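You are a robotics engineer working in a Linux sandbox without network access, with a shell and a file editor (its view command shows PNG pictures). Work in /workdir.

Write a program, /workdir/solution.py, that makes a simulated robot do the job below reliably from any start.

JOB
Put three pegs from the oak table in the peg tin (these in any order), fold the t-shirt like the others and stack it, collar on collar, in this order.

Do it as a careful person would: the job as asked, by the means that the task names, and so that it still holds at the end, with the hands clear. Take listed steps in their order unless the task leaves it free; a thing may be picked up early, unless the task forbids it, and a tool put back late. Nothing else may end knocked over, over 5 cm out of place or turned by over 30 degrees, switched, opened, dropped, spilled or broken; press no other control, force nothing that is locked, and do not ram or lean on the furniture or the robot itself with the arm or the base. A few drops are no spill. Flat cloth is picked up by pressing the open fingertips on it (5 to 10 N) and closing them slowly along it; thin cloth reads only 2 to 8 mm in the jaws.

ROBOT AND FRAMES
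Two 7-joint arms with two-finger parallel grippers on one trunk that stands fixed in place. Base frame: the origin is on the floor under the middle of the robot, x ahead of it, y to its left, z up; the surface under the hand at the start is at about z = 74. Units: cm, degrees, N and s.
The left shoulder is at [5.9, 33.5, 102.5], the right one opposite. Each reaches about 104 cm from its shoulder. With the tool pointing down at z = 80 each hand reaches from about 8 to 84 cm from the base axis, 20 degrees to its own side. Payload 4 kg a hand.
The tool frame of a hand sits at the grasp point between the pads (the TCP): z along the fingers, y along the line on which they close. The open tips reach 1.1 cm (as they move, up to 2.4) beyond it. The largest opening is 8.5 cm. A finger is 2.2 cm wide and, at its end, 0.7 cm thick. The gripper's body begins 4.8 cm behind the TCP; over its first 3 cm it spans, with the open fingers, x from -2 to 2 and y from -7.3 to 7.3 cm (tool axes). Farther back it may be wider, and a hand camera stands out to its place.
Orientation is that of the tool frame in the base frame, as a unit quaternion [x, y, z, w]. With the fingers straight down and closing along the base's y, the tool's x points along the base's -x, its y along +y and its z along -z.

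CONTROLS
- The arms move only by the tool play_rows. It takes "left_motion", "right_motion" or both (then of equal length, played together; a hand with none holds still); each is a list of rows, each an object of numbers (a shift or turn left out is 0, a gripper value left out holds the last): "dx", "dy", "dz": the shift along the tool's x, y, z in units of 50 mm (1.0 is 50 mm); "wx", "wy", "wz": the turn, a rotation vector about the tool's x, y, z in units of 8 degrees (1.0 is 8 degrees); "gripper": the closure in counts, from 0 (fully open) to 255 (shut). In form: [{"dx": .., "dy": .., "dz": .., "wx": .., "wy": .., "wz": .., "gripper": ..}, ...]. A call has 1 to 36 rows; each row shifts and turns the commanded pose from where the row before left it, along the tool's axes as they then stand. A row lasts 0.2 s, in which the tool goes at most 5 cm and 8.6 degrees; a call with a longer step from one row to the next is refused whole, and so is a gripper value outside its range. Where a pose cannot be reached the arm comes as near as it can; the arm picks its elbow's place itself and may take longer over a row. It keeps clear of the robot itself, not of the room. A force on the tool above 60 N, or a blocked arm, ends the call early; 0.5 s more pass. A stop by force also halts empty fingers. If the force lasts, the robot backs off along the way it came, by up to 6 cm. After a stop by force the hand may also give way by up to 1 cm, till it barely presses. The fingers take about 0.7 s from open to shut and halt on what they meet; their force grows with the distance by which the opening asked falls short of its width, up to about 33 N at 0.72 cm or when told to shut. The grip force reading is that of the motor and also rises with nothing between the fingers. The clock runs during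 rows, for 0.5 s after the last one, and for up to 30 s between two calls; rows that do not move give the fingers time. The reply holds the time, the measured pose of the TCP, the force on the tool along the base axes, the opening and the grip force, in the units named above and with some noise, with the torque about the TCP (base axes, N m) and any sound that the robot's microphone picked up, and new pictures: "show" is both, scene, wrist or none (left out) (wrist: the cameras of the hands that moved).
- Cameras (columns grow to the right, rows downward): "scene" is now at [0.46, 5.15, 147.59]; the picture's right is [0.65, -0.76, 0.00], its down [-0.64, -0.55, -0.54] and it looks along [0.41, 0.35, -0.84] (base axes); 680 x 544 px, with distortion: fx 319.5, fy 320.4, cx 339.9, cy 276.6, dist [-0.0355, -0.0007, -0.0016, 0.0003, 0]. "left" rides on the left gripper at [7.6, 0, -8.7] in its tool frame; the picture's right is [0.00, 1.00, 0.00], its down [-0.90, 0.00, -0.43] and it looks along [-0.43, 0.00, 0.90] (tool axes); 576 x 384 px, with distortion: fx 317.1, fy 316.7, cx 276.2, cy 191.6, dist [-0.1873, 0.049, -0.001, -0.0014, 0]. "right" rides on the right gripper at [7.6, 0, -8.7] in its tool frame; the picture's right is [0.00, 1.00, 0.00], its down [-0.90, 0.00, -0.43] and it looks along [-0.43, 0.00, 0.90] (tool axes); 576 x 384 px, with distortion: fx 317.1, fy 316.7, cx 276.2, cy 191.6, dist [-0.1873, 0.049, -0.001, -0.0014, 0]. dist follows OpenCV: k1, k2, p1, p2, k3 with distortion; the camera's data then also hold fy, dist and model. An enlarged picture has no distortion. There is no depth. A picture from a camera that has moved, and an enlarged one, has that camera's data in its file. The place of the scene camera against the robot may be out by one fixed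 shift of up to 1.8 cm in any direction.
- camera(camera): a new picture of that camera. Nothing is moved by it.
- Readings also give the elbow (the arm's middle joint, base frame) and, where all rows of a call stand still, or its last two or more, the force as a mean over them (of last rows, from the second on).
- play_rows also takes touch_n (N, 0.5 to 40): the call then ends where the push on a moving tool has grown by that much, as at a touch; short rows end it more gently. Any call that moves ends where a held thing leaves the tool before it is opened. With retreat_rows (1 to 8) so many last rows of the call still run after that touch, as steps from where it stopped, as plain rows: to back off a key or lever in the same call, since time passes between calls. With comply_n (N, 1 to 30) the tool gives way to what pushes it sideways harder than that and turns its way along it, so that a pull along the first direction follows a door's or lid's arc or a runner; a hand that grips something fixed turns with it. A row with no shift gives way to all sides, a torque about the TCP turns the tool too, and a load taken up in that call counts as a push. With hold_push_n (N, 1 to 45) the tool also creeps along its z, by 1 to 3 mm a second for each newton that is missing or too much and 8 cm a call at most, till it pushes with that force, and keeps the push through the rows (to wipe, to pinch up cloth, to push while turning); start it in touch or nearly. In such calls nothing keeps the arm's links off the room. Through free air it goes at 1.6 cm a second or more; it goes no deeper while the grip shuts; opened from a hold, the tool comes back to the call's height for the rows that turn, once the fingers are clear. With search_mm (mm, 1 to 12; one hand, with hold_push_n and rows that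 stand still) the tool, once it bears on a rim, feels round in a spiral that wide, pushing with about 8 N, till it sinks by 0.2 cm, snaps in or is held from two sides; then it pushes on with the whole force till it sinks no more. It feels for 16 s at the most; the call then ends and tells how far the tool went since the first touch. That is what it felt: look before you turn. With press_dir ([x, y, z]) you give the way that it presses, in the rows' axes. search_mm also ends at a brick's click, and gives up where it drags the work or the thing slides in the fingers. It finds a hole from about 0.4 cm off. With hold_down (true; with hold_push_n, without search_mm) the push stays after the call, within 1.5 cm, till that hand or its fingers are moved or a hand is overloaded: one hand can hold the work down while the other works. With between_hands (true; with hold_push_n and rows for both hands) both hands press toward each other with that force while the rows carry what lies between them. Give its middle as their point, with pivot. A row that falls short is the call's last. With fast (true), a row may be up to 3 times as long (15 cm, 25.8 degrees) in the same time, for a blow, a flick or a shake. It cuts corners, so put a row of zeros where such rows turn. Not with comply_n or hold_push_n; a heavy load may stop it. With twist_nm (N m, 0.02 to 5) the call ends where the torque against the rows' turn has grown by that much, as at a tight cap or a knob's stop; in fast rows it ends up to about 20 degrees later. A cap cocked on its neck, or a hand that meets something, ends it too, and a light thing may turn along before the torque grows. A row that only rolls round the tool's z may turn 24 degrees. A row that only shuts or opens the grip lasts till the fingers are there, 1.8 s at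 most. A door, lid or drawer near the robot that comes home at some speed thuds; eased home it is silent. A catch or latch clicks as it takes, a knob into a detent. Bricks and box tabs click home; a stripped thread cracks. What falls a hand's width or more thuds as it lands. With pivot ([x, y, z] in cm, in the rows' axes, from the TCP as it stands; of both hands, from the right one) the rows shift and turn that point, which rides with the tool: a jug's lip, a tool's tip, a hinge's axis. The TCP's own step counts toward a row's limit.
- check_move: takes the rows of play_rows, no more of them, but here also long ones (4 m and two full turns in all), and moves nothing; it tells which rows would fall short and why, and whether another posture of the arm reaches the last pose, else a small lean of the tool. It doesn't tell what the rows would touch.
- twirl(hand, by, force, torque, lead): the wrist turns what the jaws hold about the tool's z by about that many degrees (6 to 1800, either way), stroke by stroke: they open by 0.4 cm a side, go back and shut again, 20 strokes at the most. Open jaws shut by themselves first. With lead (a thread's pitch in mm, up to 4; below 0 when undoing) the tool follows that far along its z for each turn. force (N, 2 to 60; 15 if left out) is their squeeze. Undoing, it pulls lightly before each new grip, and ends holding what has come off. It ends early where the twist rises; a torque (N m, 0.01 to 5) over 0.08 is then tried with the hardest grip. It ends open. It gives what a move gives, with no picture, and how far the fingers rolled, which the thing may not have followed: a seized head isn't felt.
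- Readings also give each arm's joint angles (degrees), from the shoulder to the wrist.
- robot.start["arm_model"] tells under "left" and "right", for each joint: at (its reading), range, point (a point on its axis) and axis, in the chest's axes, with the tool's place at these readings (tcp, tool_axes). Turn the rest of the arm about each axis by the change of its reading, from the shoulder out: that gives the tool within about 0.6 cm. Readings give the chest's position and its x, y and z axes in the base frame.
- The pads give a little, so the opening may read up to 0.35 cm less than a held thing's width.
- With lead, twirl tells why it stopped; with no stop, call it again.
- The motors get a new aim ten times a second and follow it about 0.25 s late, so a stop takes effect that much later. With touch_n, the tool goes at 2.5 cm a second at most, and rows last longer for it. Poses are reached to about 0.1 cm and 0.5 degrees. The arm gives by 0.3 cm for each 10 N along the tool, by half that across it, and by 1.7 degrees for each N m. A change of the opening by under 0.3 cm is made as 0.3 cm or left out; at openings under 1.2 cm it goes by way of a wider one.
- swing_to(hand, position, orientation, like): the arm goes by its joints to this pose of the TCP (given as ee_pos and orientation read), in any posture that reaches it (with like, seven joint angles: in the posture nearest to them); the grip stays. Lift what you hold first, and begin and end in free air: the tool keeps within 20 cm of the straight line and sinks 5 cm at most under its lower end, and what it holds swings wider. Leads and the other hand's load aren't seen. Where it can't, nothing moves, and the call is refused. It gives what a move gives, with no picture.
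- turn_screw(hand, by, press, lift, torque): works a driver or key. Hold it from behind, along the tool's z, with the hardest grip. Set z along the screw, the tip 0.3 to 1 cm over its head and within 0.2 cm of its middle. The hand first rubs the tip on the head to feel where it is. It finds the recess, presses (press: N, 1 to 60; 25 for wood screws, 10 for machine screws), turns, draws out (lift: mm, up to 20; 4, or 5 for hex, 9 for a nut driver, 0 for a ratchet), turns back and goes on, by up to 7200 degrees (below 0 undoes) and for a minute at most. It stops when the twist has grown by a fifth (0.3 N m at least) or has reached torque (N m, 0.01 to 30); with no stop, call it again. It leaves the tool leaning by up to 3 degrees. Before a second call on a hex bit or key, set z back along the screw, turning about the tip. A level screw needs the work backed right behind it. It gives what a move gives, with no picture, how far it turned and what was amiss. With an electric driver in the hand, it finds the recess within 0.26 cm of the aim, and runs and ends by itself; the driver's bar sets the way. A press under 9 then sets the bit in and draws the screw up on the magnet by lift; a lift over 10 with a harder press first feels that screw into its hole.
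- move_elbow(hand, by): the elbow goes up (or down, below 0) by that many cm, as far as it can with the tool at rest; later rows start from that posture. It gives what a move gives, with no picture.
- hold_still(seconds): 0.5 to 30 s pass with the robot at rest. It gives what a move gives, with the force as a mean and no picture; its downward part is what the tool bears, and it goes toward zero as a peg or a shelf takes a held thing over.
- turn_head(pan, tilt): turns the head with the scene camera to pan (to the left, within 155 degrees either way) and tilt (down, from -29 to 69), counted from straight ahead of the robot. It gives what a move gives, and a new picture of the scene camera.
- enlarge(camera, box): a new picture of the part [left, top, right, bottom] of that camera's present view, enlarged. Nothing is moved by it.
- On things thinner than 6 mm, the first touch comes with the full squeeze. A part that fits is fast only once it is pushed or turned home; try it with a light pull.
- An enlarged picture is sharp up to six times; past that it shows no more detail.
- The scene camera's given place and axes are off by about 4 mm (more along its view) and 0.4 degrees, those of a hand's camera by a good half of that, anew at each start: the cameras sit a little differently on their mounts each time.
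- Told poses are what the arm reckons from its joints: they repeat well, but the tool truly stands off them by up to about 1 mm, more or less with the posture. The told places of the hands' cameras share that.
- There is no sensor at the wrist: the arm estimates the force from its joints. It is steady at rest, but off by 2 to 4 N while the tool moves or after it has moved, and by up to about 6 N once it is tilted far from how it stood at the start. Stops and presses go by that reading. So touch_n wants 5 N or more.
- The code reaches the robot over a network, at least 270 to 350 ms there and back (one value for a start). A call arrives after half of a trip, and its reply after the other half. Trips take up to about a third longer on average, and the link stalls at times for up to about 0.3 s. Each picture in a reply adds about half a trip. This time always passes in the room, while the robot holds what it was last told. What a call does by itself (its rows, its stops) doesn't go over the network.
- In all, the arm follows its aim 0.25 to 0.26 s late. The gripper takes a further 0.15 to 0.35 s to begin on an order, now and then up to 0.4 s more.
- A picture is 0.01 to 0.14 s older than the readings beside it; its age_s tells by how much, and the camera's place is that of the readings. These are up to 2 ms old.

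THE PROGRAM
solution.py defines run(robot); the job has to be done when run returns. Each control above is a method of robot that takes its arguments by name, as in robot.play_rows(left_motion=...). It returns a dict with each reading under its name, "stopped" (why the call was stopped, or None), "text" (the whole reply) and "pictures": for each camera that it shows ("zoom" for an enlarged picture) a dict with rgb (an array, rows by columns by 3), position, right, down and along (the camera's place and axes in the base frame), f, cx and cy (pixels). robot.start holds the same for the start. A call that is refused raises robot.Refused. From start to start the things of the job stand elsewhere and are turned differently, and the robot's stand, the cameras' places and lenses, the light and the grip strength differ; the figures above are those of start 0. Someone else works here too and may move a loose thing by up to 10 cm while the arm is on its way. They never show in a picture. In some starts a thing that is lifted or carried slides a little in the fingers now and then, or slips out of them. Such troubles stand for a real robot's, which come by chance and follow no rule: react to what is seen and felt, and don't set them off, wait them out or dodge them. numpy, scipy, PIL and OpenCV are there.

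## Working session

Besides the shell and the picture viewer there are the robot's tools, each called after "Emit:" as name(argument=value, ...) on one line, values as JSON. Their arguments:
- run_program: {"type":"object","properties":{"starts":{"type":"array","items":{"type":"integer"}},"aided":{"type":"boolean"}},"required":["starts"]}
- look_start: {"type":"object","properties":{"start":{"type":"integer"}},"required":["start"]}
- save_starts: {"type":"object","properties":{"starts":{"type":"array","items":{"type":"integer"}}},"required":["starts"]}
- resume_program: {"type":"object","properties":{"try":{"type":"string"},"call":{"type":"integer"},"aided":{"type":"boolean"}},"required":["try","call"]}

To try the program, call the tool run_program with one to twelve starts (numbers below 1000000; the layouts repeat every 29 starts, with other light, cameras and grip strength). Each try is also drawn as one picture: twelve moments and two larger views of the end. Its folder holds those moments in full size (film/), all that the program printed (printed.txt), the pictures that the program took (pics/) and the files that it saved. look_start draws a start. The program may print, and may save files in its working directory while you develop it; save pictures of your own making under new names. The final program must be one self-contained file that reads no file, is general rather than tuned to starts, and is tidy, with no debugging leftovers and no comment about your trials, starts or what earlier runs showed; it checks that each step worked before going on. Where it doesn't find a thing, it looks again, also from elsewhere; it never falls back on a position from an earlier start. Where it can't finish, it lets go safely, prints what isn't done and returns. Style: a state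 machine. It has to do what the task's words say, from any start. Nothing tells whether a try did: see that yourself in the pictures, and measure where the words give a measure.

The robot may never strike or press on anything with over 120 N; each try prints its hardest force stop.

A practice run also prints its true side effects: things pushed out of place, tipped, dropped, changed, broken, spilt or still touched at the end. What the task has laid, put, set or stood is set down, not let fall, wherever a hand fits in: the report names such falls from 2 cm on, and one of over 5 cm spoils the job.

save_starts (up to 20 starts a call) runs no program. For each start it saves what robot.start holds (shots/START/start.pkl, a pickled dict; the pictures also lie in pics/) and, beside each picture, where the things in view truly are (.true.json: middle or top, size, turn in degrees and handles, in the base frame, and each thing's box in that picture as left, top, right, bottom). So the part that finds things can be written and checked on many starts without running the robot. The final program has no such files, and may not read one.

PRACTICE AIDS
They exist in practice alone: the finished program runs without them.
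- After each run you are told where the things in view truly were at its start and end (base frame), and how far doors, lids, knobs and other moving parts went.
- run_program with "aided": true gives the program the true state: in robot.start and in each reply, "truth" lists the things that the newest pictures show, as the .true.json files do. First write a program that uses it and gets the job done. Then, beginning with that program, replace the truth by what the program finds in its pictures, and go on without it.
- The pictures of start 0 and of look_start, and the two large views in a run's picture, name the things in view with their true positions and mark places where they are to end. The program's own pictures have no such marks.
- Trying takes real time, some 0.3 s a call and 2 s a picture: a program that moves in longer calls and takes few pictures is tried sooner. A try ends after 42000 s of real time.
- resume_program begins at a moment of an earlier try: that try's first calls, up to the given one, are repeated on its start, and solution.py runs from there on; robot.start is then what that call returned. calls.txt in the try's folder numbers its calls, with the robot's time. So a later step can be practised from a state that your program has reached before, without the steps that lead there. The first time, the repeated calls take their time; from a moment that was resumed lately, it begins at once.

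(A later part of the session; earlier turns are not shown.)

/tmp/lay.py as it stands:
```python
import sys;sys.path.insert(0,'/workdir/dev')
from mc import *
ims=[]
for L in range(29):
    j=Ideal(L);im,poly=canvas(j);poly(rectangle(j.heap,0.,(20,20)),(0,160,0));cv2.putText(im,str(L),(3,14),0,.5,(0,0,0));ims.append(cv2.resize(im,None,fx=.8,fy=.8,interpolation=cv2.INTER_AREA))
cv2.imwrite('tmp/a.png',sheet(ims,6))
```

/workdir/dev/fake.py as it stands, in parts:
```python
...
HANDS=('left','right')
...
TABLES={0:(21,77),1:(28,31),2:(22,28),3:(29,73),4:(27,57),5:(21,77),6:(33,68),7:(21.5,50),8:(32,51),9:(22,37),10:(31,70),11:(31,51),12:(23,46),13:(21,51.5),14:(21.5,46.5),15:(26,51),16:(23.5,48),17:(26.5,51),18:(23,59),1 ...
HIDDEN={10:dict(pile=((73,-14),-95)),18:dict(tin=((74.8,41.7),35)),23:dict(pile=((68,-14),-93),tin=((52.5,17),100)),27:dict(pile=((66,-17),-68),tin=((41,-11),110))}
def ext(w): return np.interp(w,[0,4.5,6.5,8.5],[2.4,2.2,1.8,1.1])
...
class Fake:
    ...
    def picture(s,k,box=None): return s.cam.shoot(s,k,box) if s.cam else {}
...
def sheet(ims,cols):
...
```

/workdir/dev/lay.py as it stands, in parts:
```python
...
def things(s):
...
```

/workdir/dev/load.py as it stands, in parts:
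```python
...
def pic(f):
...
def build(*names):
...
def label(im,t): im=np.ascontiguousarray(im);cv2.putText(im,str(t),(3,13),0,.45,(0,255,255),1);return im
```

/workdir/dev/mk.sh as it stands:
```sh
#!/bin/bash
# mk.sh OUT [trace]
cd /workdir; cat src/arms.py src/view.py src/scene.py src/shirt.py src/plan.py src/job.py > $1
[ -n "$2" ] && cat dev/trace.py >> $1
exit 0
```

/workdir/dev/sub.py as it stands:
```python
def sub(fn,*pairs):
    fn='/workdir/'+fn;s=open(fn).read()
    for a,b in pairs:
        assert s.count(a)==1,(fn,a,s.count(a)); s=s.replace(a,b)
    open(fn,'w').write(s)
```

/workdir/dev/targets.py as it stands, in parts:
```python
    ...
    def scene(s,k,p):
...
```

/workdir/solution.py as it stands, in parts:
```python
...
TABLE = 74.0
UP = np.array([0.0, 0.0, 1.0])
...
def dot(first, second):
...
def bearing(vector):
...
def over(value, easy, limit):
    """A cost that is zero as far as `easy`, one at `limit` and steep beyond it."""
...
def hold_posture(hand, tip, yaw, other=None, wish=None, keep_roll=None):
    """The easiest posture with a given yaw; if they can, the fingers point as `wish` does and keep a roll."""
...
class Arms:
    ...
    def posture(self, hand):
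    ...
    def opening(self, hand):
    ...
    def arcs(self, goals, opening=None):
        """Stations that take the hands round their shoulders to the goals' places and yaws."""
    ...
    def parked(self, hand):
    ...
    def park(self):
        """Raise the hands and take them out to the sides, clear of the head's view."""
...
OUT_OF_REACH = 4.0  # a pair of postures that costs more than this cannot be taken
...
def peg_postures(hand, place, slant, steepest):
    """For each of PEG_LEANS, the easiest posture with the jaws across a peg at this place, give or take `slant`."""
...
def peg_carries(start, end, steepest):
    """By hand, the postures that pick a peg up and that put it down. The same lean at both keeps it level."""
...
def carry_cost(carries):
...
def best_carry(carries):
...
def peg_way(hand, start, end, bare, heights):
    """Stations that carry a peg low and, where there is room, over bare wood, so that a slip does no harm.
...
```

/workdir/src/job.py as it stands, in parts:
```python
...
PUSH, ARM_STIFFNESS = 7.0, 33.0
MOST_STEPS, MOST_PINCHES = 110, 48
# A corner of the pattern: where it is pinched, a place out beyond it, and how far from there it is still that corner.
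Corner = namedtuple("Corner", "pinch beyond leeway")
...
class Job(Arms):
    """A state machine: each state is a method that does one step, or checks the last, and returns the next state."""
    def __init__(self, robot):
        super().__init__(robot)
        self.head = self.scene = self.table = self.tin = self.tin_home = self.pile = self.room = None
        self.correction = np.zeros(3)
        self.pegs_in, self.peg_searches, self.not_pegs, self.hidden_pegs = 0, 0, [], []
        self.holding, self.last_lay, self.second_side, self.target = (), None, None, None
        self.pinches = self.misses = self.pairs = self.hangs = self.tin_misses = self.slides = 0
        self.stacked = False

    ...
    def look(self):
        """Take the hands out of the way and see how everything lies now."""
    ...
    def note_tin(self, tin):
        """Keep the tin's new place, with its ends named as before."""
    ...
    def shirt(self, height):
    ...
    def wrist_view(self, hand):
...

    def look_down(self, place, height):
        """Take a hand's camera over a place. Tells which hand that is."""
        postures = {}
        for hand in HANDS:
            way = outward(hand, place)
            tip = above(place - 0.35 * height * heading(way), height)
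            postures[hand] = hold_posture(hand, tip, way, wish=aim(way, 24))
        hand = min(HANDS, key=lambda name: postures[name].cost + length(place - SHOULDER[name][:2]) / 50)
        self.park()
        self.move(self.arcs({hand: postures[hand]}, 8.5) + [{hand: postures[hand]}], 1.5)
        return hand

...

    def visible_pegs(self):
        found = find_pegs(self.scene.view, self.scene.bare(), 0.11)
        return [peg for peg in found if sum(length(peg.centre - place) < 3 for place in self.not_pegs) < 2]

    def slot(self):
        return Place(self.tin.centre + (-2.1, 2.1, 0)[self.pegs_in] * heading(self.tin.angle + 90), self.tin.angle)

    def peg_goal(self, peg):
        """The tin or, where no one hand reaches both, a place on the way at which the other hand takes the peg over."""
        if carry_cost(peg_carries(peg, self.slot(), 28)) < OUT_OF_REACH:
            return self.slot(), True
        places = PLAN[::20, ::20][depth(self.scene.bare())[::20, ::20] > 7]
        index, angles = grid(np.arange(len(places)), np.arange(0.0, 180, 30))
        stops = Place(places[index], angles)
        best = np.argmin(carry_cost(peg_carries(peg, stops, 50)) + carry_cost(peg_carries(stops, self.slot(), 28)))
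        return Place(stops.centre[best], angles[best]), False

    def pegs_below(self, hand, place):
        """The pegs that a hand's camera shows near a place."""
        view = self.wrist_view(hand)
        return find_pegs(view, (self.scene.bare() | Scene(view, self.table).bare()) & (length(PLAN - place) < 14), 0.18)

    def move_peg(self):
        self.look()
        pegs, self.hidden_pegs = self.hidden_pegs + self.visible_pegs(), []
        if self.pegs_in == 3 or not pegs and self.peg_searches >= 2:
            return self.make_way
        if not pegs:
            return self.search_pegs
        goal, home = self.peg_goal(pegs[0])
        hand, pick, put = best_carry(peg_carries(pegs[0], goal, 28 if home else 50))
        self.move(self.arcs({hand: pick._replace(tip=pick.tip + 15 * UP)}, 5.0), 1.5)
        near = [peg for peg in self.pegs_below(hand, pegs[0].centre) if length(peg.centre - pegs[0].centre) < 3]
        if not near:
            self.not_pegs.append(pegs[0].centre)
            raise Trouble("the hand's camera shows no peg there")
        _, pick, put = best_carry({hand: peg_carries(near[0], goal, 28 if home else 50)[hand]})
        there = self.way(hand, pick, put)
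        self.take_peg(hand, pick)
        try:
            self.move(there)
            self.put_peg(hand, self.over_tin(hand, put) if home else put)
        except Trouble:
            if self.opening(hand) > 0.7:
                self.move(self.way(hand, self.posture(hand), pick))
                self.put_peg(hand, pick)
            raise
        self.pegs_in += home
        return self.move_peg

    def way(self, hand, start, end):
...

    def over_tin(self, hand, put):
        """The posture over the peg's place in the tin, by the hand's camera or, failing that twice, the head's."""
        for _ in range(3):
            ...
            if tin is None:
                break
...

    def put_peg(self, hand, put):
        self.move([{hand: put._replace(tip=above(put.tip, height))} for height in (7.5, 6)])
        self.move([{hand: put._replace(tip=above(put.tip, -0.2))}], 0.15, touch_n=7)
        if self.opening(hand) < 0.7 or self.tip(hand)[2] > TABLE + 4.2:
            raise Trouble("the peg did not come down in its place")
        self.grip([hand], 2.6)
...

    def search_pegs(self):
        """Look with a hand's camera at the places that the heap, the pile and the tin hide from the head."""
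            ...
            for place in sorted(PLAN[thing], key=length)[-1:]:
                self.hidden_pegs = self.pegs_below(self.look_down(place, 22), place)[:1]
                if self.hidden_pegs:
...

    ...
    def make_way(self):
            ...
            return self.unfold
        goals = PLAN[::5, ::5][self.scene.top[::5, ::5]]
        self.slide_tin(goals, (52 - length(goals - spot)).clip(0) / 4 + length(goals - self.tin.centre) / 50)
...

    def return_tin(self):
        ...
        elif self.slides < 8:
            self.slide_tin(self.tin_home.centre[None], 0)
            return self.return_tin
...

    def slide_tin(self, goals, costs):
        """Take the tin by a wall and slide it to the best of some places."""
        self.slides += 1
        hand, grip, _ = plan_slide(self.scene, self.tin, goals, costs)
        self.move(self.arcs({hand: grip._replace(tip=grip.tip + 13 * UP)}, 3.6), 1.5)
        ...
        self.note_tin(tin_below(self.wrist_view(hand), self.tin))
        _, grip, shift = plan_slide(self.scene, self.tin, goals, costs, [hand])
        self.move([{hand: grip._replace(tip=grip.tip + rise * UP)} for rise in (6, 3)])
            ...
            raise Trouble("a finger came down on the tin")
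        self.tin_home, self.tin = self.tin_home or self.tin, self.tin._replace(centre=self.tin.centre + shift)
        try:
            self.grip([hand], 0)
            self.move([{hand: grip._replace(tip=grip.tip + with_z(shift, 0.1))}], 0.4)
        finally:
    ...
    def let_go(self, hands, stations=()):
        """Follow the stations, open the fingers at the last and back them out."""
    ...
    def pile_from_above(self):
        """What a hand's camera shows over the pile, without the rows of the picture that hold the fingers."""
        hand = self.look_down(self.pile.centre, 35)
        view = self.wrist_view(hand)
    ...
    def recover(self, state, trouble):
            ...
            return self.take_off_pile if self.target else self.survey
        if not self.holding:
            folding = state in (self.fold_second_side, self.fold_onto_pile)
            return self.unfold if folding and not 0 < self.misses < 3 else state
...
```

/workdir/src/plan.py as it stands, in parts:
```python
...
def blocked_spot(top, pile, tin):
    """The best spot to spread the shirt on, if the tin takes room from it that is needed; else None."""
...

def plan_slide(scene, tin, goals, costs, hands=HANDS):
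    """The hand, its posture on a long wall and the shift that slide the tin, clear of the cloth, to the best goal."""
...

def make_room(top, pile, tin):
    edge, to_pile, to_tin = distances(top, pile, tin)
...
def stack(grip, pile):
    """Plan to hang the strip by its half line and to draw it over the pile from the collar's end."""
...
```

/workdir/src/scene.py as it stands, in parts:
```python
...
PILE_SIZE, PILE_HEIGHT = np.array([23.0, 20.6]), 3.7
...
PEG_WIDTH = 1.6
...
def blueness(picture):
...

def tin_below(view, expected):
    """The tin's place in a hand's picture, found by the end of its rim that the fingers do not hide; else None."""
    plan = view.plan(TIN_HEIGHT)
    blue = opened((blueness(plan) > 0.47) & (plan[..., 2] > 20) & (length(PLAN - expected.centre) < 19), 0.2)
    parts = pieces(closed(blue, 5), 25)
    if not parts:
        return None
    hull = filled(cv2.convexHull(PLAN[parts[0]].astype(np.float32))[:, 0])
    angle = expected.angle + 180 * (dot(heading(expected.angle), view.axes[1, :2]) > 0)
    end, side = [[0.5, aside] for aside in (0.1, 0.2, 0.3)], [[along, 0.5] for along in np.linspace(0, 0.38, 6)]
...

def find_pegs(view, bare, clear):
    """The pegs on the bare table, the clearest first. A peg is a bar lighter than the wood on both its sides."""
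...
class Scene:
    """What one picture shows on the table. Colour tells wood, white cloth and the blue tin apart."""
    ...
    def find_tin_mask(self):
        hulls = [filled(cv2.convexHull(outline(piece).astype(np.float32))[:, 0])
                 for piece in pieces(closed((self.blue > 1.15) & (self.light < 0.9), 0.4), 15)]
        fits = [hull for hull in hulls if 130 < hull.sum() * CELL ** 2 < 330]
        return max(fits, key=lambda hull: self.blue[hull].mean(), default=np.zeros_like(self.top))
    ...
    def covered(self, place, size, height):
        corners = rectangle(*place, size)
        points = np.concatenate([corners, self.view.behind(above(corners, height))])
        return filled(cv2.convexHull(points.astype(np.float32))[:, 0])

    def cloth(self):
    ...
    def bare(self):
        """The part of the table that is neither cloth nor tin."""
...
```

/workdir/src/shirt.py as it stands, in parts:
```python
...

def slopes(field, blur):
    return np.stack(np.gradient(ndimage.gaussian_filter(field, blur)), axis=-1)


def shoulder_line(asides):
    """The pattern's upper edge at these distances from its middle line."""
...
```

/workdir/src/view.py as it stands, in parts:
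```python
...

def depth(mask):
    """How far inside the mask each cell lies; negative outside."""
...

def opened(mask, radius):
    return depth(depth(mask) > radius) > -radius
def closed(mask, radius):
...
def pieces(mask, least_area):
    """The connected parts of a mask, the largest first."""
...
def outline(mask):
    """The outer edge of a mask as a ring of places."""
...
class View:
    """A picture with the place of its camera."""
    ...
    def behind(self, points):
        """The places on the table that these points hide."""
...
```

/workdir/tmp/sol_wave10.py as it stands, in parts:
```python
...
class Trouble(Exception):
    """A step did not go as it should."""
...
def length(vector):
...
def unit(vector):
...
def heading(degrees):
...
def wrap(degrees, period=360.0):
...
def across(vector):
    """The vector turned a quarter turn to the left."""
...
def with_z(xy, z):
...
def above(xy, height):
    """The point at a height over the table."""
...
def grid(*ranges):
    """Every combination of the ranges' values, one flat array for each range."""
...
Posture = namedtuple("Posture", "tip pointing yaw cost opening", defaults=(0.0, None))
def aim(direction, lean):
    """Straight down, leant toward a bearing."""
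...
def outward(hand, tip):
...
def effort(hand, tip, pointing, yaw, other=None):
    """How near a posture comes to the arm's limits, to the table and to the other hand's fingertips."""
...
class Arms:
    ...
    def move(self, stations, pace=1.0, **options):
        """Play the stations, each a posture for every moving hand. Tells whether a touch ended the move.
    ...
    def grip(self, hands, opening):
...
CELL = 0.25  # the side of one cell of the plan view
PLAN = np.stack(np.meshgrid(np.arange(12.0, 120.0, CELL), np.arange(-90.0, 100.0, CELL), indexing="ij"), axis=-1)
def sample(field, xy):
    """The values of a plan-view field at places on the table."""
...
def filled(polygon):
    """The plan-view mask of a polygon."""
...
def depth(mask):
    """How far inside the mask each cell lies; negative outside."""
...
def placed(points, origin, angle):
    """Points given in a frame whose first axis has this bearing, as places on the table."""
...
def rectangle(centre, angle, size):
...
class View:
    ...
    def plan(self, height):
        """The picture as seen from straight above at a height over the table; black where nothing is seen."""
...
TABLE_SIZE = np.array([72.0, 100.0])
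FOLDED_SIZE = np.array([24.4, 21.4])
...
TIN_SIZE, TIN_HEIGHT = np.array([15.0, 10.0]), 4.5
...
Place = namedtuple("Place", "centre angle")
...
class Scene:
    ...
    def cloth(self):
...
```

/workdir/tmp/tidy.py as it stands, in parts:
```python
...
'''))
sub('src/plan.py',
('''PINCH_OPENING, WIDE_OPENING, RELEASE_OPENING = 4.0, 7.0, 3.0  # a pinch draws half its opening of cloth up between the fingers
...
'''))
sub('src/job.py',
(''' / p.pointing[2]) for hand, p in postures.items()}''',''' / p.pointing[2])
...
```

```bash
cd /workdir && export OMP_NUM_THREADS=1 OPENBLAS_NUM_THREADS=1 && python3 - <<'EOF'
import sys; sys.path.insert(0,'dev')
from sub import sub
sub('dev/fake.py',("23:dict(pile=((68,-14),-93),tin=((52.5,17),100))","23:dict(pile=((72.2,-13.3),-90),tin=((55.9,16.2),101))"))
s=open('src/plan.py').read()
a=s.index('def plan_slide');b=s.index('def make_room')
new='''def plan_slide(scene, pile, tin, goals, costs, hands=HANDS):
    """The hand and its postures on a long wall that slide the tin to the best goal, in a bow round any cloth."""
    to_cloth = -depth(scene.cloth() | filled(rectangle(*pile, FOLDED_SIZE)))
    free = np.minimum(to_cloth, depth(scene.top) + 1.5)
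    floor = np.stack(grid(*[np.linspace(-0.5, 0.5, 7)] * 2), axis=-1) * TIN_SIZE

    def gap(shifts):
        return sample(free, shifts[..., None, :] + placed(floor, *tin)).min(axis=-1)

    costs = costs + 4 * (min(gap(np.zeros(2)), 2.5) - gap(goals - tin.centre)).clip(0)
    index, bows = grid(np.argsort(costs)[:150], np.arange(-9.0, 10, 3))
    shifts, shares = goals[index] - tin.centre, np.linspace(0, 1, 21)[:, None, None]
    ways = shares * shifts + np.sin(np.pi * shares) * bows[:, None] * across(unit(shifts))
    gaps, options = gap(ways), []
    costs = costs[index] + 10 * (np.minimum(gaps[[0, -1]].min(axis=0), 2.5) - gaps.min(axis=0)) + abs(bows) / 20
    for hand, wall, flip, lean in product(hands, (0.5, -0.5), (0, 180), (-15, 0, 15, 30)):
        tip = above(tin.centre + wall * TIN_SIZE[1] * heading(tin.angle + 90), TIN_HEIGHT - 1.8)
        yaw = outward(hand, tip) + wrap(tin.angle + flip - outward(hand, tip))
        tips, pointing = tip + with_z(ways, 0.1 * shares[..., 0]), aim(yaw, lean)
        totals = costs + effort(hand, tips[::10], pointing, yaw).sum(axis=0) + (lean / 40) ** 2
        totals += (4 - sample(to_cloth, tips).min(axis=0)).clip(0)
        options.append((totals.min(), hand, [Posture(place, pointing, yaw) for place in tips[::2, totals.argmin()]]))
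    cost, *best = min(options, key=lambda option: option[0])
    if cost > 15:
        raise Trouble("there is no clear way for the tin")
    return best


'''
open('src/plan.py','w').write(s[:a]+new+s[b:])
sub('src/job.py',
("hand, grip, _ = plan_slide(self.scene, self.tin, goals, costs)","hand, (grip, *_) = plan_slide(self.scene, self.pile, self.tin, goals, costs)"),
("_, grip, shift = plan_slide(self.scene, self.tin, goals, costs, [hand])","_, (grip, *way) = plan_slide(self.scene, self.pile, self.tin, goals, costs, [hand])"),
("""        self.tin_home, self.tin = self.tin_home or self.tin, self.tin._replace(centre=self.tin.centre + shift)
""","""        self.tin_home = self.tin_home or self.tin
        self.tin = self.tin._replace(centre=self.tin.centre + (way[-1].tip - grip.tip)[:2])
"""),
("self.move([{hand: grip._replace(tip=grip.tip + with_z(shift, 0.1))}], 0.4)","self.move([{hand: posture} for posture in way], 0.4)"),
("self.slide_tin(self.tin_home.centre[None], 0)","self.slide_tin(self.tin_home.centre[None], np.zeros(1))"))
EOF
cat > dev/slides.py <<'EOF'
"""slides.py: the tin's slides on every layout, with an ideal picture."""
import sys,types,time;sys.path.insert(0,'/workdir/dev')
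from load import *
from fake import TABLES,HIDDEN
from lay import things
globals().update(build('arms','view','scene','shirt','plan','job'))
ims=[]
for L in range(29):
    T=things(L);g=lambda n:[t for t in T if t['name']==n];hid=HIDDEN.get(L,{})
    pile=hid.get('pile') or (g('folded white t-shirt')[0]['centre'][:2],g('folded white t-shirt')[0]['yaw'])
    tin=hid.get('tin') or (g('peg tin')[0]['centre'][:2],g('peg tin')[0]['yaw']);x,y=TABLES[L]
    table,pile,tin,heap=np.array([x+36,y-50.]),Place(np.array(pile[0],float),pile[1]+90.),Place(np.array(tin[0],float),tin[1]),np.array(g('white t-shirt')[0]['centre'][:2])
    top=filled(rectangle(table,0.,TABLE_SIZE));spot=blocked_spot(top,pile,tin)
    if spot is None: continue
    P=filled(rectangle(*pile,FOLDED_SIZE));H=length(PLAN-heap*1.04)<12
    im=np.dstack([top*60,top*100,top*140]).astype('u1');im[P|H]=255
    goals=PLAN[::5,::5][top[::5,::5]];t=time.time();now=tin
    for cloth,gl,cs,col in((P|H,goals,(52-length(goals-spot)).clip(0)/4+length(goals-tin.centre)/50,(255,0,0)),(P,tin.centre[None],np.zeros(1),(0,0,255))):
        try: hand,way=plan_slide(types.SimpleNamespace(top=top,cloth=lambda:cloth),pile,now,gl,cs)
        except Trouble as e: print(L,e);break
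        gaps=[]
        for p in way:
            r=rectangle(now.centre+(p.tip-way[0].tip)[:2],now.angle,TIN_SIZE);cv2.polylines(im,[np.rint((r[:,::-1]-PLAN[0,0,::-1])/CELL).astype('i4')],True,col,1);gaps.append(-depth(P)[filled(r)].max())
        now=now._replace(centre=now.centre+(way[-1].tip-way[0].tip)[:2]);print(L,hand,now.centre.round(1),'gaps',np.round([gaps[0],min(gaps),gaps[-1]],1),'still',blocked_spot(top,pile,now) is not None,round(time.time()-t,1))
    ims.append(label(im[::-1,::-1][:,100:620],L))
cv2.imwrite('tmp/a.png',sheet(ims,4))
EOF
python3 dev/slides.py
```

```text
6 there is no clear way for the tin
22 right [ 94.5 -13.8] gaps [11.1  4.7 10.7] still False 0.1
22 right [49.7  0.3] gaps [10.7  6.2 11.1] still True 0.2
23 left [ 45.8 -15. ] gaps [11.6  4.5  7.9] still False 0.1
23 left [55.9 16.2] gaps [ 7.9  4.5 11.6] still True 0.2
```

```bash
cd /workdir && export OMP_NUM_THREADS=1 OPENBLAS_NUM_THREADS=1 && python3 - <<'EOF'
import sys; sys.path.insert(0,'dev')
from sub import sub
s=open('src/plan.py').read()
a=s.index('    free = np.minimum(to_cloth, depth(scene.top) + 1.5)');b=s.index('    for hand, wall, flip, lean in product')
new='''    index, bows = grid(np.arange(len(goals)), np.arange(-8.0, 9, 4))
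    shifts, shares = goals[index] - tin.centre, np.linspace(0, 1, 21)[:, None, None]
    ways = shares * shifts + np.sin(np.pi * shares) * bows[:, None] * across(unit(shifts))
    floor = placed(np.stack(grid(*[np.linspace(-0.5, 0.5, 5)] * 2), axis=-1) * TIN_SIZE, *tin)
    gaps = sample(np.minimum(to_cloth, depth(scene.top) + 1.5), ways[..., None, :] + floor).min(axis=-1).clip(max=3)
    pinched = np.minimum(gaps[0], gaps[-1]) - gaps.min(axis=0)
    costs, options = costs[index] + 10 * pinched + 3 * (gaps[0] - gaps[-1]).clip(0) + abs(bows) / 20, []
'''
open('src/plan.py','w').write(s[:a]+new+s[b:])
sub('src/job.py',("goals = PLAN[::5, ::5][self.scene.top[::5, ::5]]","goals = PLAN[::6, ::6][depth(self.scene.top)[::6, ::6] > 5]"))
sub('dev/slides.py',("goals=PLAN[::5,::5][top[::5,::5]]","goals=PLAN[::6,::6][depth(top)[::6,::6]>5]"))
EOF
python3 dev/slides.py
```

```text
6 left [40.5  1.5] gaps [14.1  3.1  3.1] still False 0.9
6 left [40.1 14. ] gaps [ 3.1  3.1 14.1] still True 1.0
22 left [46.5 48. ] gaps [11.1 11.1 59.1] still False 0.8
22 left [49.7  0.3] gaps [59.1 11.1 11.1] still True 0.8
23 left [ 45. -18.] gaps [11.6  4.9  8.6] still False 0.7
23 left [55.9 16.2] gaps [ 8.6  4.9 11.6] still True 0.8
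```

```bash
cd /workdir && export OMP_NUM_THREADS=1 OPENBLAS_NUM_THREADS=1 && python3 - <<'EOF'
import sys; sys.path.insert(0,'dev')
from sub import sub
sub('src/scene.py',
('''def tin_below(view, expected):
    """The tin's place in a hand's picture, found by the end of its rim that the fingers do not hide; else None."""
    plan = view.plan(TIN_HEIGHT)
    blue = opened((blueness(plan) > 0.47) & (plan[..., 2] > 20) & (length(PLAN - expected.centre) < 19), 0.2)
    parts = pieces(closed(blue, 5), 25)
    if not parts:
        return None
    hull = filled(cv2.convexHull(PLAN[parts[0]].astype(np.float32))[:, 0])
''','''def tin_hull(view, expected):
    """What the tin covers at the height of its rim, in a hand's picture; None if it is not there."""
    plan = view.plan(TIN_HEIGHT)
    blue = opened((blueness(plan) > 0.47) & (plan[..., 2] > 20) & (length(PLAN - expected.centre) < 19), 0.2)
    parts = pieces(closed(blue, 5), 25)
    return convex(PLAN[parts[0]]) if parts else None


def tin_below(view, expected):
    """The tin's place in a hand's picture, found by the end of its rim that the fingers do not hide; else None."""
    hull = tin_hull(view, expected)
    if hull is None:
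        return None
'''),
('''def find_pegs(view, bare, clear):''','''def peg_on_rim(view, tin):
    """Where a peg crosses the rim, and the bearing across the rim there, in a picture from straight above the tin."""
    field = depth(tin_hull(view, tin))
    crossings = pieces((abs(field - 0.45) < 0.25) & (blueness(view.plan(TIN_HEIGHT)) < -0.2), 0.25)
    if not crossings:
        return None
    centre = PLAN[crossings[0]].mean(axis=0)
    return Place(centre, bearing(sample(slopes(field, 3), centre)))


def pegs_in_tin(view, tin):
    """The pegs on the tin's floor, in a picture from straight above it."""
    wood = closed(filled(rectangle(*tin, TIN_SIZE - 1)) & (blueness(view.plan(PEG_WIDTH)) < 0), 0.3)
    *offsets, angles = grid(np.arange(-4, 4.1, 0.5), np.arange(-4, 4.1, 0.25), np.arange(0.0, 180, 5))
    centres = placed(np.stack(offsets, axis=-1), *tin)
    bars = placed(np.stack(grid(np.linspace(-4.6, 4.6, 13), [-0.5, 0, 0.5]), axis=-1), centres, angles)
    pegs = []
    while (covers := sample(wood, bars).mean(axis=-1)).max() > 0.55:
        pegs.append(Place(centres[covers.argmax()], angles[covers.argmax()]))
        wood &= ~filled(rectangle(*pegs[-1], (11, PEG_WIDTH)))
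    return pegs


def find_pegs(view, bare, clear):'''),
('''        hulls = [filled(cv2.convexHull(outline(piece).astype(np.float32))[:, 0])
                 for piece in pieces(closed((self.blue > 1.15) & (self.light < 0.9), 0.4), 15)]
''','''        hulls = [convex(outline(piece)) for piece in pieces(closed((self.blue > 1.15) & (self.light < 0.9), 0.4), 15)]
'''),
('''        points = np.concatenate([corners, self.view.behind(above(corners, height))])
        return filled(cv2.convexHull(points.astype(np.float32))[:, 0])
''','''        return convex(np.concatenate([corners, self.view.behind(above(corners, height))]))
'''))
sub('src/shirt.py',('''def slopes(field, blur):
    return np.stack(np.gradient(ndimage.gaussian_filter(field, blur)), axis=-1)


''',''))
sub('src/view.py',('''def depth(mask):''','''def convex(places):
    """The plan-view mask of the places' convex hull."""
    return filled(cv2.convexHull(places.astype(np.float32))[:, 0])


def depth(mask):'''),
('''def opened(mask, radius):''','''def slopes(field, blur):
    return np.stack(np.gradient(ndimage.gaussian_filter(field, blur)), axis=-1)


def opened(mask, radius):'''))
s=open('src/job.py').read()
a=s.index('    def visible_pegs(self):');b=s.index('    def over_tin(self, hand, put):')
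new='''    def visible_pegs(self):
        found = find_pegs(self.scene.view, self.scene.bare(), 0.11) if self.peg_tries < MOST_PEG_TRIES else []
        return [peg for peg in found if sum(length(peg.centre - place) < 3 for place in self.not_pegs) < 2]

    def slot(self, index=None):
        """The place in the tin of a peg; of the next one if none is named."""
        offset = SLOTS[self.pegs_in if index is None else index]
        return Place(self.tin.centre + offset * heading(self.tin.angle + 90), self.tin.angle)

    def peg_stop(self, peg):
        """A free place on the table that is easy to reach both from a peg's place and from the tin."""
        places = PLAN[::20, ::20][depth(self.scene.bare())[::20, ::20] > 7]
        index, angles = grid(np.arange(len(places)), np.arange(0.0, 180, 30))
        stops = Place(places[index], angles)
        costs = carry_cost(peg_carries(peg, stops, 50)) + carry_cost(peg_carries(stops, self.slot(), 28))
        costs += length(stops.centre - peg.centre) / 100
        costs += sum(5 * (length(stops.centre - other.centre) < 12) for other in self.visible_pegs())
        return Place(stops.centre[costs.argmin()], angles[costs.argmin()])

    def pegs_below(self, hand, place):
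        """The pegs that a hand's camera shows near a place."""
        view = self.wrist_view(hand)
        return find_pegs(view, (self.scene.bare() | Scene(view, self.table).bare()) & (length(PLAN - place) < 14), 0.18)

    def move_peg(self):
        """Take a peg to the tin or, where no one hand reaches both, to a stop at which the other hand takes it over."""
        self.look()
        pegs, self.hidden_pegs = self.hidden_pegs + self.visible_pegs(), []
        if self.pegs_in == 3 or not pegs:
            return self.check_tin
        self.peg_tries += 1
        home = carry_cost(peg_carries(pegs[0], self.slot(), 28)) < OUT_OF_REACH
        goal, steepest = (self.slot(), 28) if home else (self.peg_stop(pegs[0]), 50)
        hand, pick, put = best_carry(peg_carries(pegs[0], goal, steepest))
        self.move(self.arcs({hand: pick._replace(tip=pick.tip + 15 * UP)}, 5.0), 1.5)
        near = [peg for peg in self.pegs_below(hand, pegs[0].centre) if length(peg.centre - pegs[0].centre) < 3]
        if not near:
            self.not_pegs.append(pegs[0].centre)
            raise Trouble("the hand's camera shows no peg there")
        _, pick, put = best_carry({hand: peg_carries(near[0], goal, steepest)[hand]})
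        there = self.way(hand, pick, put)
        self.take_peg(hand, pick)
        try:
            self.move(there)
            self.put_peg(hand, self.over_tin(hand, put) if home else put)
        except Trouble:
            if self.opening(hand) > 0.7:
                self.move(self.way(hand, self.posture(hand), pick))
                self.put_peg(hand, pick)
            raise
        self.pegs_in += int(home)
        return self.move_peg

    def way(self, hand, start, end, higher=0.0):
        cloth = self.scene.cloth()
        heap = cloth & ~self.scene.covered(self.pile, PILE_SIZE + 4, PILE_HEIGHT)
        near_things = depth(cloth | self.scene.tin_mask) > -8
        heights = np.maximum(np.interp(depth(heap), [-7, -3, 3], [5.5, 9, 16]), 8.5 * near_things) + higher
        return peg_way(hand, start, end, np.minimum(depth(self.scene.top) + 1, -depth(cloth)), heights)

    def take_peg(self, hand, pick, leeway=0.6):
        """Go down round a peg and grip it. The fingers may meet something `leeway` short of their place."""
        down = pick._replace(tip=pick.tip + 1.1 * length(pick.pointing[:2]) * UP)
        self.move([{hand: down._replace(tip=down.tip + rise * UP)} for rise in (7, 1.9 + leeway)])
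        if self.move([{hand: down}], 0.2, touch_n=12) and self.tip(hand)[2] > down.tip[2] + leeway:
            raise Trouble("a finger came down on something")
        self.grip([hand], 0)
        if not 0.4 < self.opening(hand) < 2.3:
            self.let_go([hand])
            raise Trouble("the jaws missed the peg")

'''
s=s[:a]+new+s[b:]
open('src/job.py','w').write(s)
sub('src/job.py',
('''    def put_peg(self, hand, put):
        self.move([{hand: put._replace(tip=above(put.tip, height))} for height in (7.5, 6)])
        self.move([{hand: put._replace(tip=above(put.tip, -0.2))}], 0.15, touch_n=7)
        if self.opening(hand) < 0.7 or self.tip(hand)[2] > TABLE + 4.2:
''','''    def put_peg(self, hand, put, highest=4.2):
        """Lower the peg till it touches, and let it go unless the fingertips are then above `highest`."""
        self.move([{hand: put._replace(tip=above(put.tip, height))} for height in (7.5, 6)])
        self.move([{hand: put._replace(tip=above(put.tip, -0.2))}], 0.15, touch_n=7)
        if self.opening(hand) < 0.4 or self.tip(hand)[2] > TABLE + highest:
'''),
("            if self.opening(hand) > 0.7:\n","            if self.opening(hand) > 0.4:\n"),
('''    def search_pegs(self):''','''    def check_tin(self):
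        """Count the pegs in the tin. One that has slipped into it, or onto its rim, goes back on the table first."""
        self.look()
        view = self.wrist_view(self.look_down(self.tin.centre, 24, 2.5))
        tin = tin_below(view, self.tin)
        if tin is None:
            raise Trouble("the tin is not under the hand")
        self.note_tin(tin)
        pegs, astride = pegs_in_tin(view, self.tin), peg_on_rim(view, self.tin)
        self.pegs_in = min(self.pegs_in, len(pegs))
        if self.pegs_in < 3 and self.tin_picks < 5 and (astride or len(pegs) > self.pegs_in):
            self.take_from_tin(*((astride, TIN_HEIGHT) if astride else (self.stray(pegs), 0.4)))
            return self.check_tin
        self.pegs_in = min(len(pegs), 3)
        if self.pegs_in < 3 and self.visible_pegs():
            return self.move_peg
        return self.search_pegs if self.pegs_in < 3 and self.peg_searches < 2 else self.make_way

    def stray(self, pegs):
        """Where to take the peg in the tin that lies least like those that were put there; not too near a wall."""
        for slot in map(self.slot, range(self.pegs_in)):
            pegs = sorted(pegs, key=lambda peg: length(peg.centre - slot.centre)
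                          + abs(wrap(peg.angle - slot.angle, 180)) / 10)[1:]
        aside = heading(self.tin.angle + 90)
        offset = dot(pegs[0].centre - self.tin.centre, aside)
        return pegs[0]._replace(centre=pegs[0].centre + np.clip(np.clip(offset, -2, 2) - offset, -1, 1) * aside)

    def take_from_tin(self, peg, height):
        """Take a peg that lies at a height on or in the tin, and put it on the table."""
        self.tin_picks += 1
        stop = self.peg_stop(peg)
        hand, pick, put = best_carry({hand: (peg_postures(hand, peg, 10, 28), peg_postures(hand, stop, 40, 50))
                                      for hand in HANDS})
        pick = pick._replace(tip=pick.tip + height * UP)
        if self.parked(hand):
            self.park()
        self.move(self.arcs({hand: pick._replace(tip=pick.tip + 15 * UP)}, 3.6), 1.5)
        self.take_peg(hand, pick, 2.2)
        self.move(self.way(hand, pick, put, height))
        self.put_peg(hand, put, 7)

    def search_pegs(self):'''),
('''    def look_down(self, place, height):
        """Take a hand's camera over a place. Tells which hand that is."""''','''    def look_down(self, place, height, short):
        """Take a hand's camera over a place, with the fingertips `short` of it. Tells which hand that is."""'''),
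("tip = above(place - 0.35 * height * heading(way), height)","tip = above(place - short * heading(way), height)"),
("self.look_down(place, 22)","self.look_down(place, 22, 8)"),
("self.look_down(self.pile.centre, 35)","self.look_down(self.pile.centre, 35, 12.25)"),
("MOST_STEPS, MOST_PINCHES = 110, 48\n","MOST_STEPS, MOST_PEG_TRIES, MOST_PINCHES = 130, 16, 48\nSLOTS = (-2.1, 2.1, 0.0)  # where the pegs lie in the tin, from its middle line\n"),
("        self.pegs_in, self.peg_searches, self.not_pegs, self.hidden_pegs = 0, 0, [], []\n",
 "        self.pegs_in = self.peg_tries = self.peg_searches = self.tin_picks = 0\n        self.not_pegs, self.hidden_pegs = [], []\n"),
('''        if not self.holding:
            folding''','''        if state == self.move_peg:
            return self.check_tin
        if not self.holding:
            folding'''))
EOF
cat > dev/drops.py <<'EOF'


# ---- development only: let pegs fall over the tin, and stop before the shirt
_rs=np.random.RandomState(int(abs(np.sum(0)))+0)
_move=Job.move_peg
_over=Job.over_tin
def _drop(self,hand,put):
    put=_over(self,hand,put)
    if not hasattr(self,'rs'):
        self.rs=np.random.RandomState(int(self.robot.start['pictures']['scene']['rgb'].astype(int).sum()%100000));self.dropped=set()
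    if self.pegs_in in self.dropped: return put
    self.dropped.add(self.pegs_in);rs=self.rs;kind=rs.choice(['in','in','end','side'])
    off={'in':[rs.uniform(-1.5,1.5),rs.uniform(-2.5,2.5)],'end':[rs.choice([-1,1])*rs.uniform(4,10.5),rs.uniform(-2.5,2.5)],'side':[rs.uniform(-3,3),rs.choice([-1,1])*rs.uniform(2,8)]}[kind]
    turn=rs.uniform(-25,25) if kind!='side' else rs.choice([-1,1])*rs.uniform(40,70)
    xy=placed([off],*self.tin)[0]
    if sample(depth(self.scene.top),xy)<9 or sample(depth(self.scene.cloth()),xy)>-6: off=list(-np.array(off));xy=placed([off],*self.tin)[0]
    if abs(put.yaw+turn-outward(hand,xy))>130: turn=-turn
    self.move([{hand:hold_posture(hand,above(xy,8.5),put.yaw+turn)}]);self.grip([hand],3);self.grip([hand],0)
    raise Trouble(f'DROP {kind} {np.round(off,1)} {turn:.0f} with {self.pegs_in} in')
Job.over_tin=_drop
_take=Job.take_from_tin
def take_from_tin(self,peg,height):
    print('  take',np.round(placed([peg.centre-self.tin.centre],np.zeros(2),-self.tin.angle)[0],1),round(wrap(peg.angle-self.tin.angle,180)),height);_take(self,peg,height);print('  taken')
Job.take_from_tin=take_from_tin
def make_way(self): print('pegs',self.pegs_in,'tries',self.peg_tries);self.stacked=True
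Job.make_way=make_way
EOF
dev/mk.sh solution.py 1 && cat dev/drops.py >> solution.py && python3 -c "import solution" && awk 'length>120{print FILENAME": "FNR}' src/*.py; rm -f log.txt
python3 - <<'EOF'
import sys; sys.path.insert(0,'dev')
from load import *
globals().update(build('arms','view','scene'))
for n in ('079_right','095_right'):
    v=View(pic('runs/024_start290/pics/'+n+'.png'));t=tin_below(v,Place(np.array([30.4,2.]),-85.));print(t,peg_on_rim(v,t or Place(np.array([30.4,2.]),-85.)),pegs_in_tin(v,Place(np.array([30.4,2.]),-85.)))
EOF
```

```text
Place(centre=array([30.45685502,  1.73528622]), angle=np.float64(94.59262367879519)) Place(centre=array([28.875,  8.625]), angle=np.float32(-85.7685)) [Place(centre=array([28.45118848,  1.32759117]), angle=np.float64(95.0)), Place(centre=array([32.64143807,  2.19610042]), angle=np.float64(95.0))]
Place(centre=array([30.50081446,  1.71728621]), angle=np.float64(94.97966199307608)) Place(centre=array([28.875,  8.625]), angle=np.float32(-85.81716)) [Place(centre=array([28.45118848,  1.32759117]), angle=np.float64(95.0)), Place(centre=array([32.64143807,  2.19610042]), angle=np.float64(95.0))]
```

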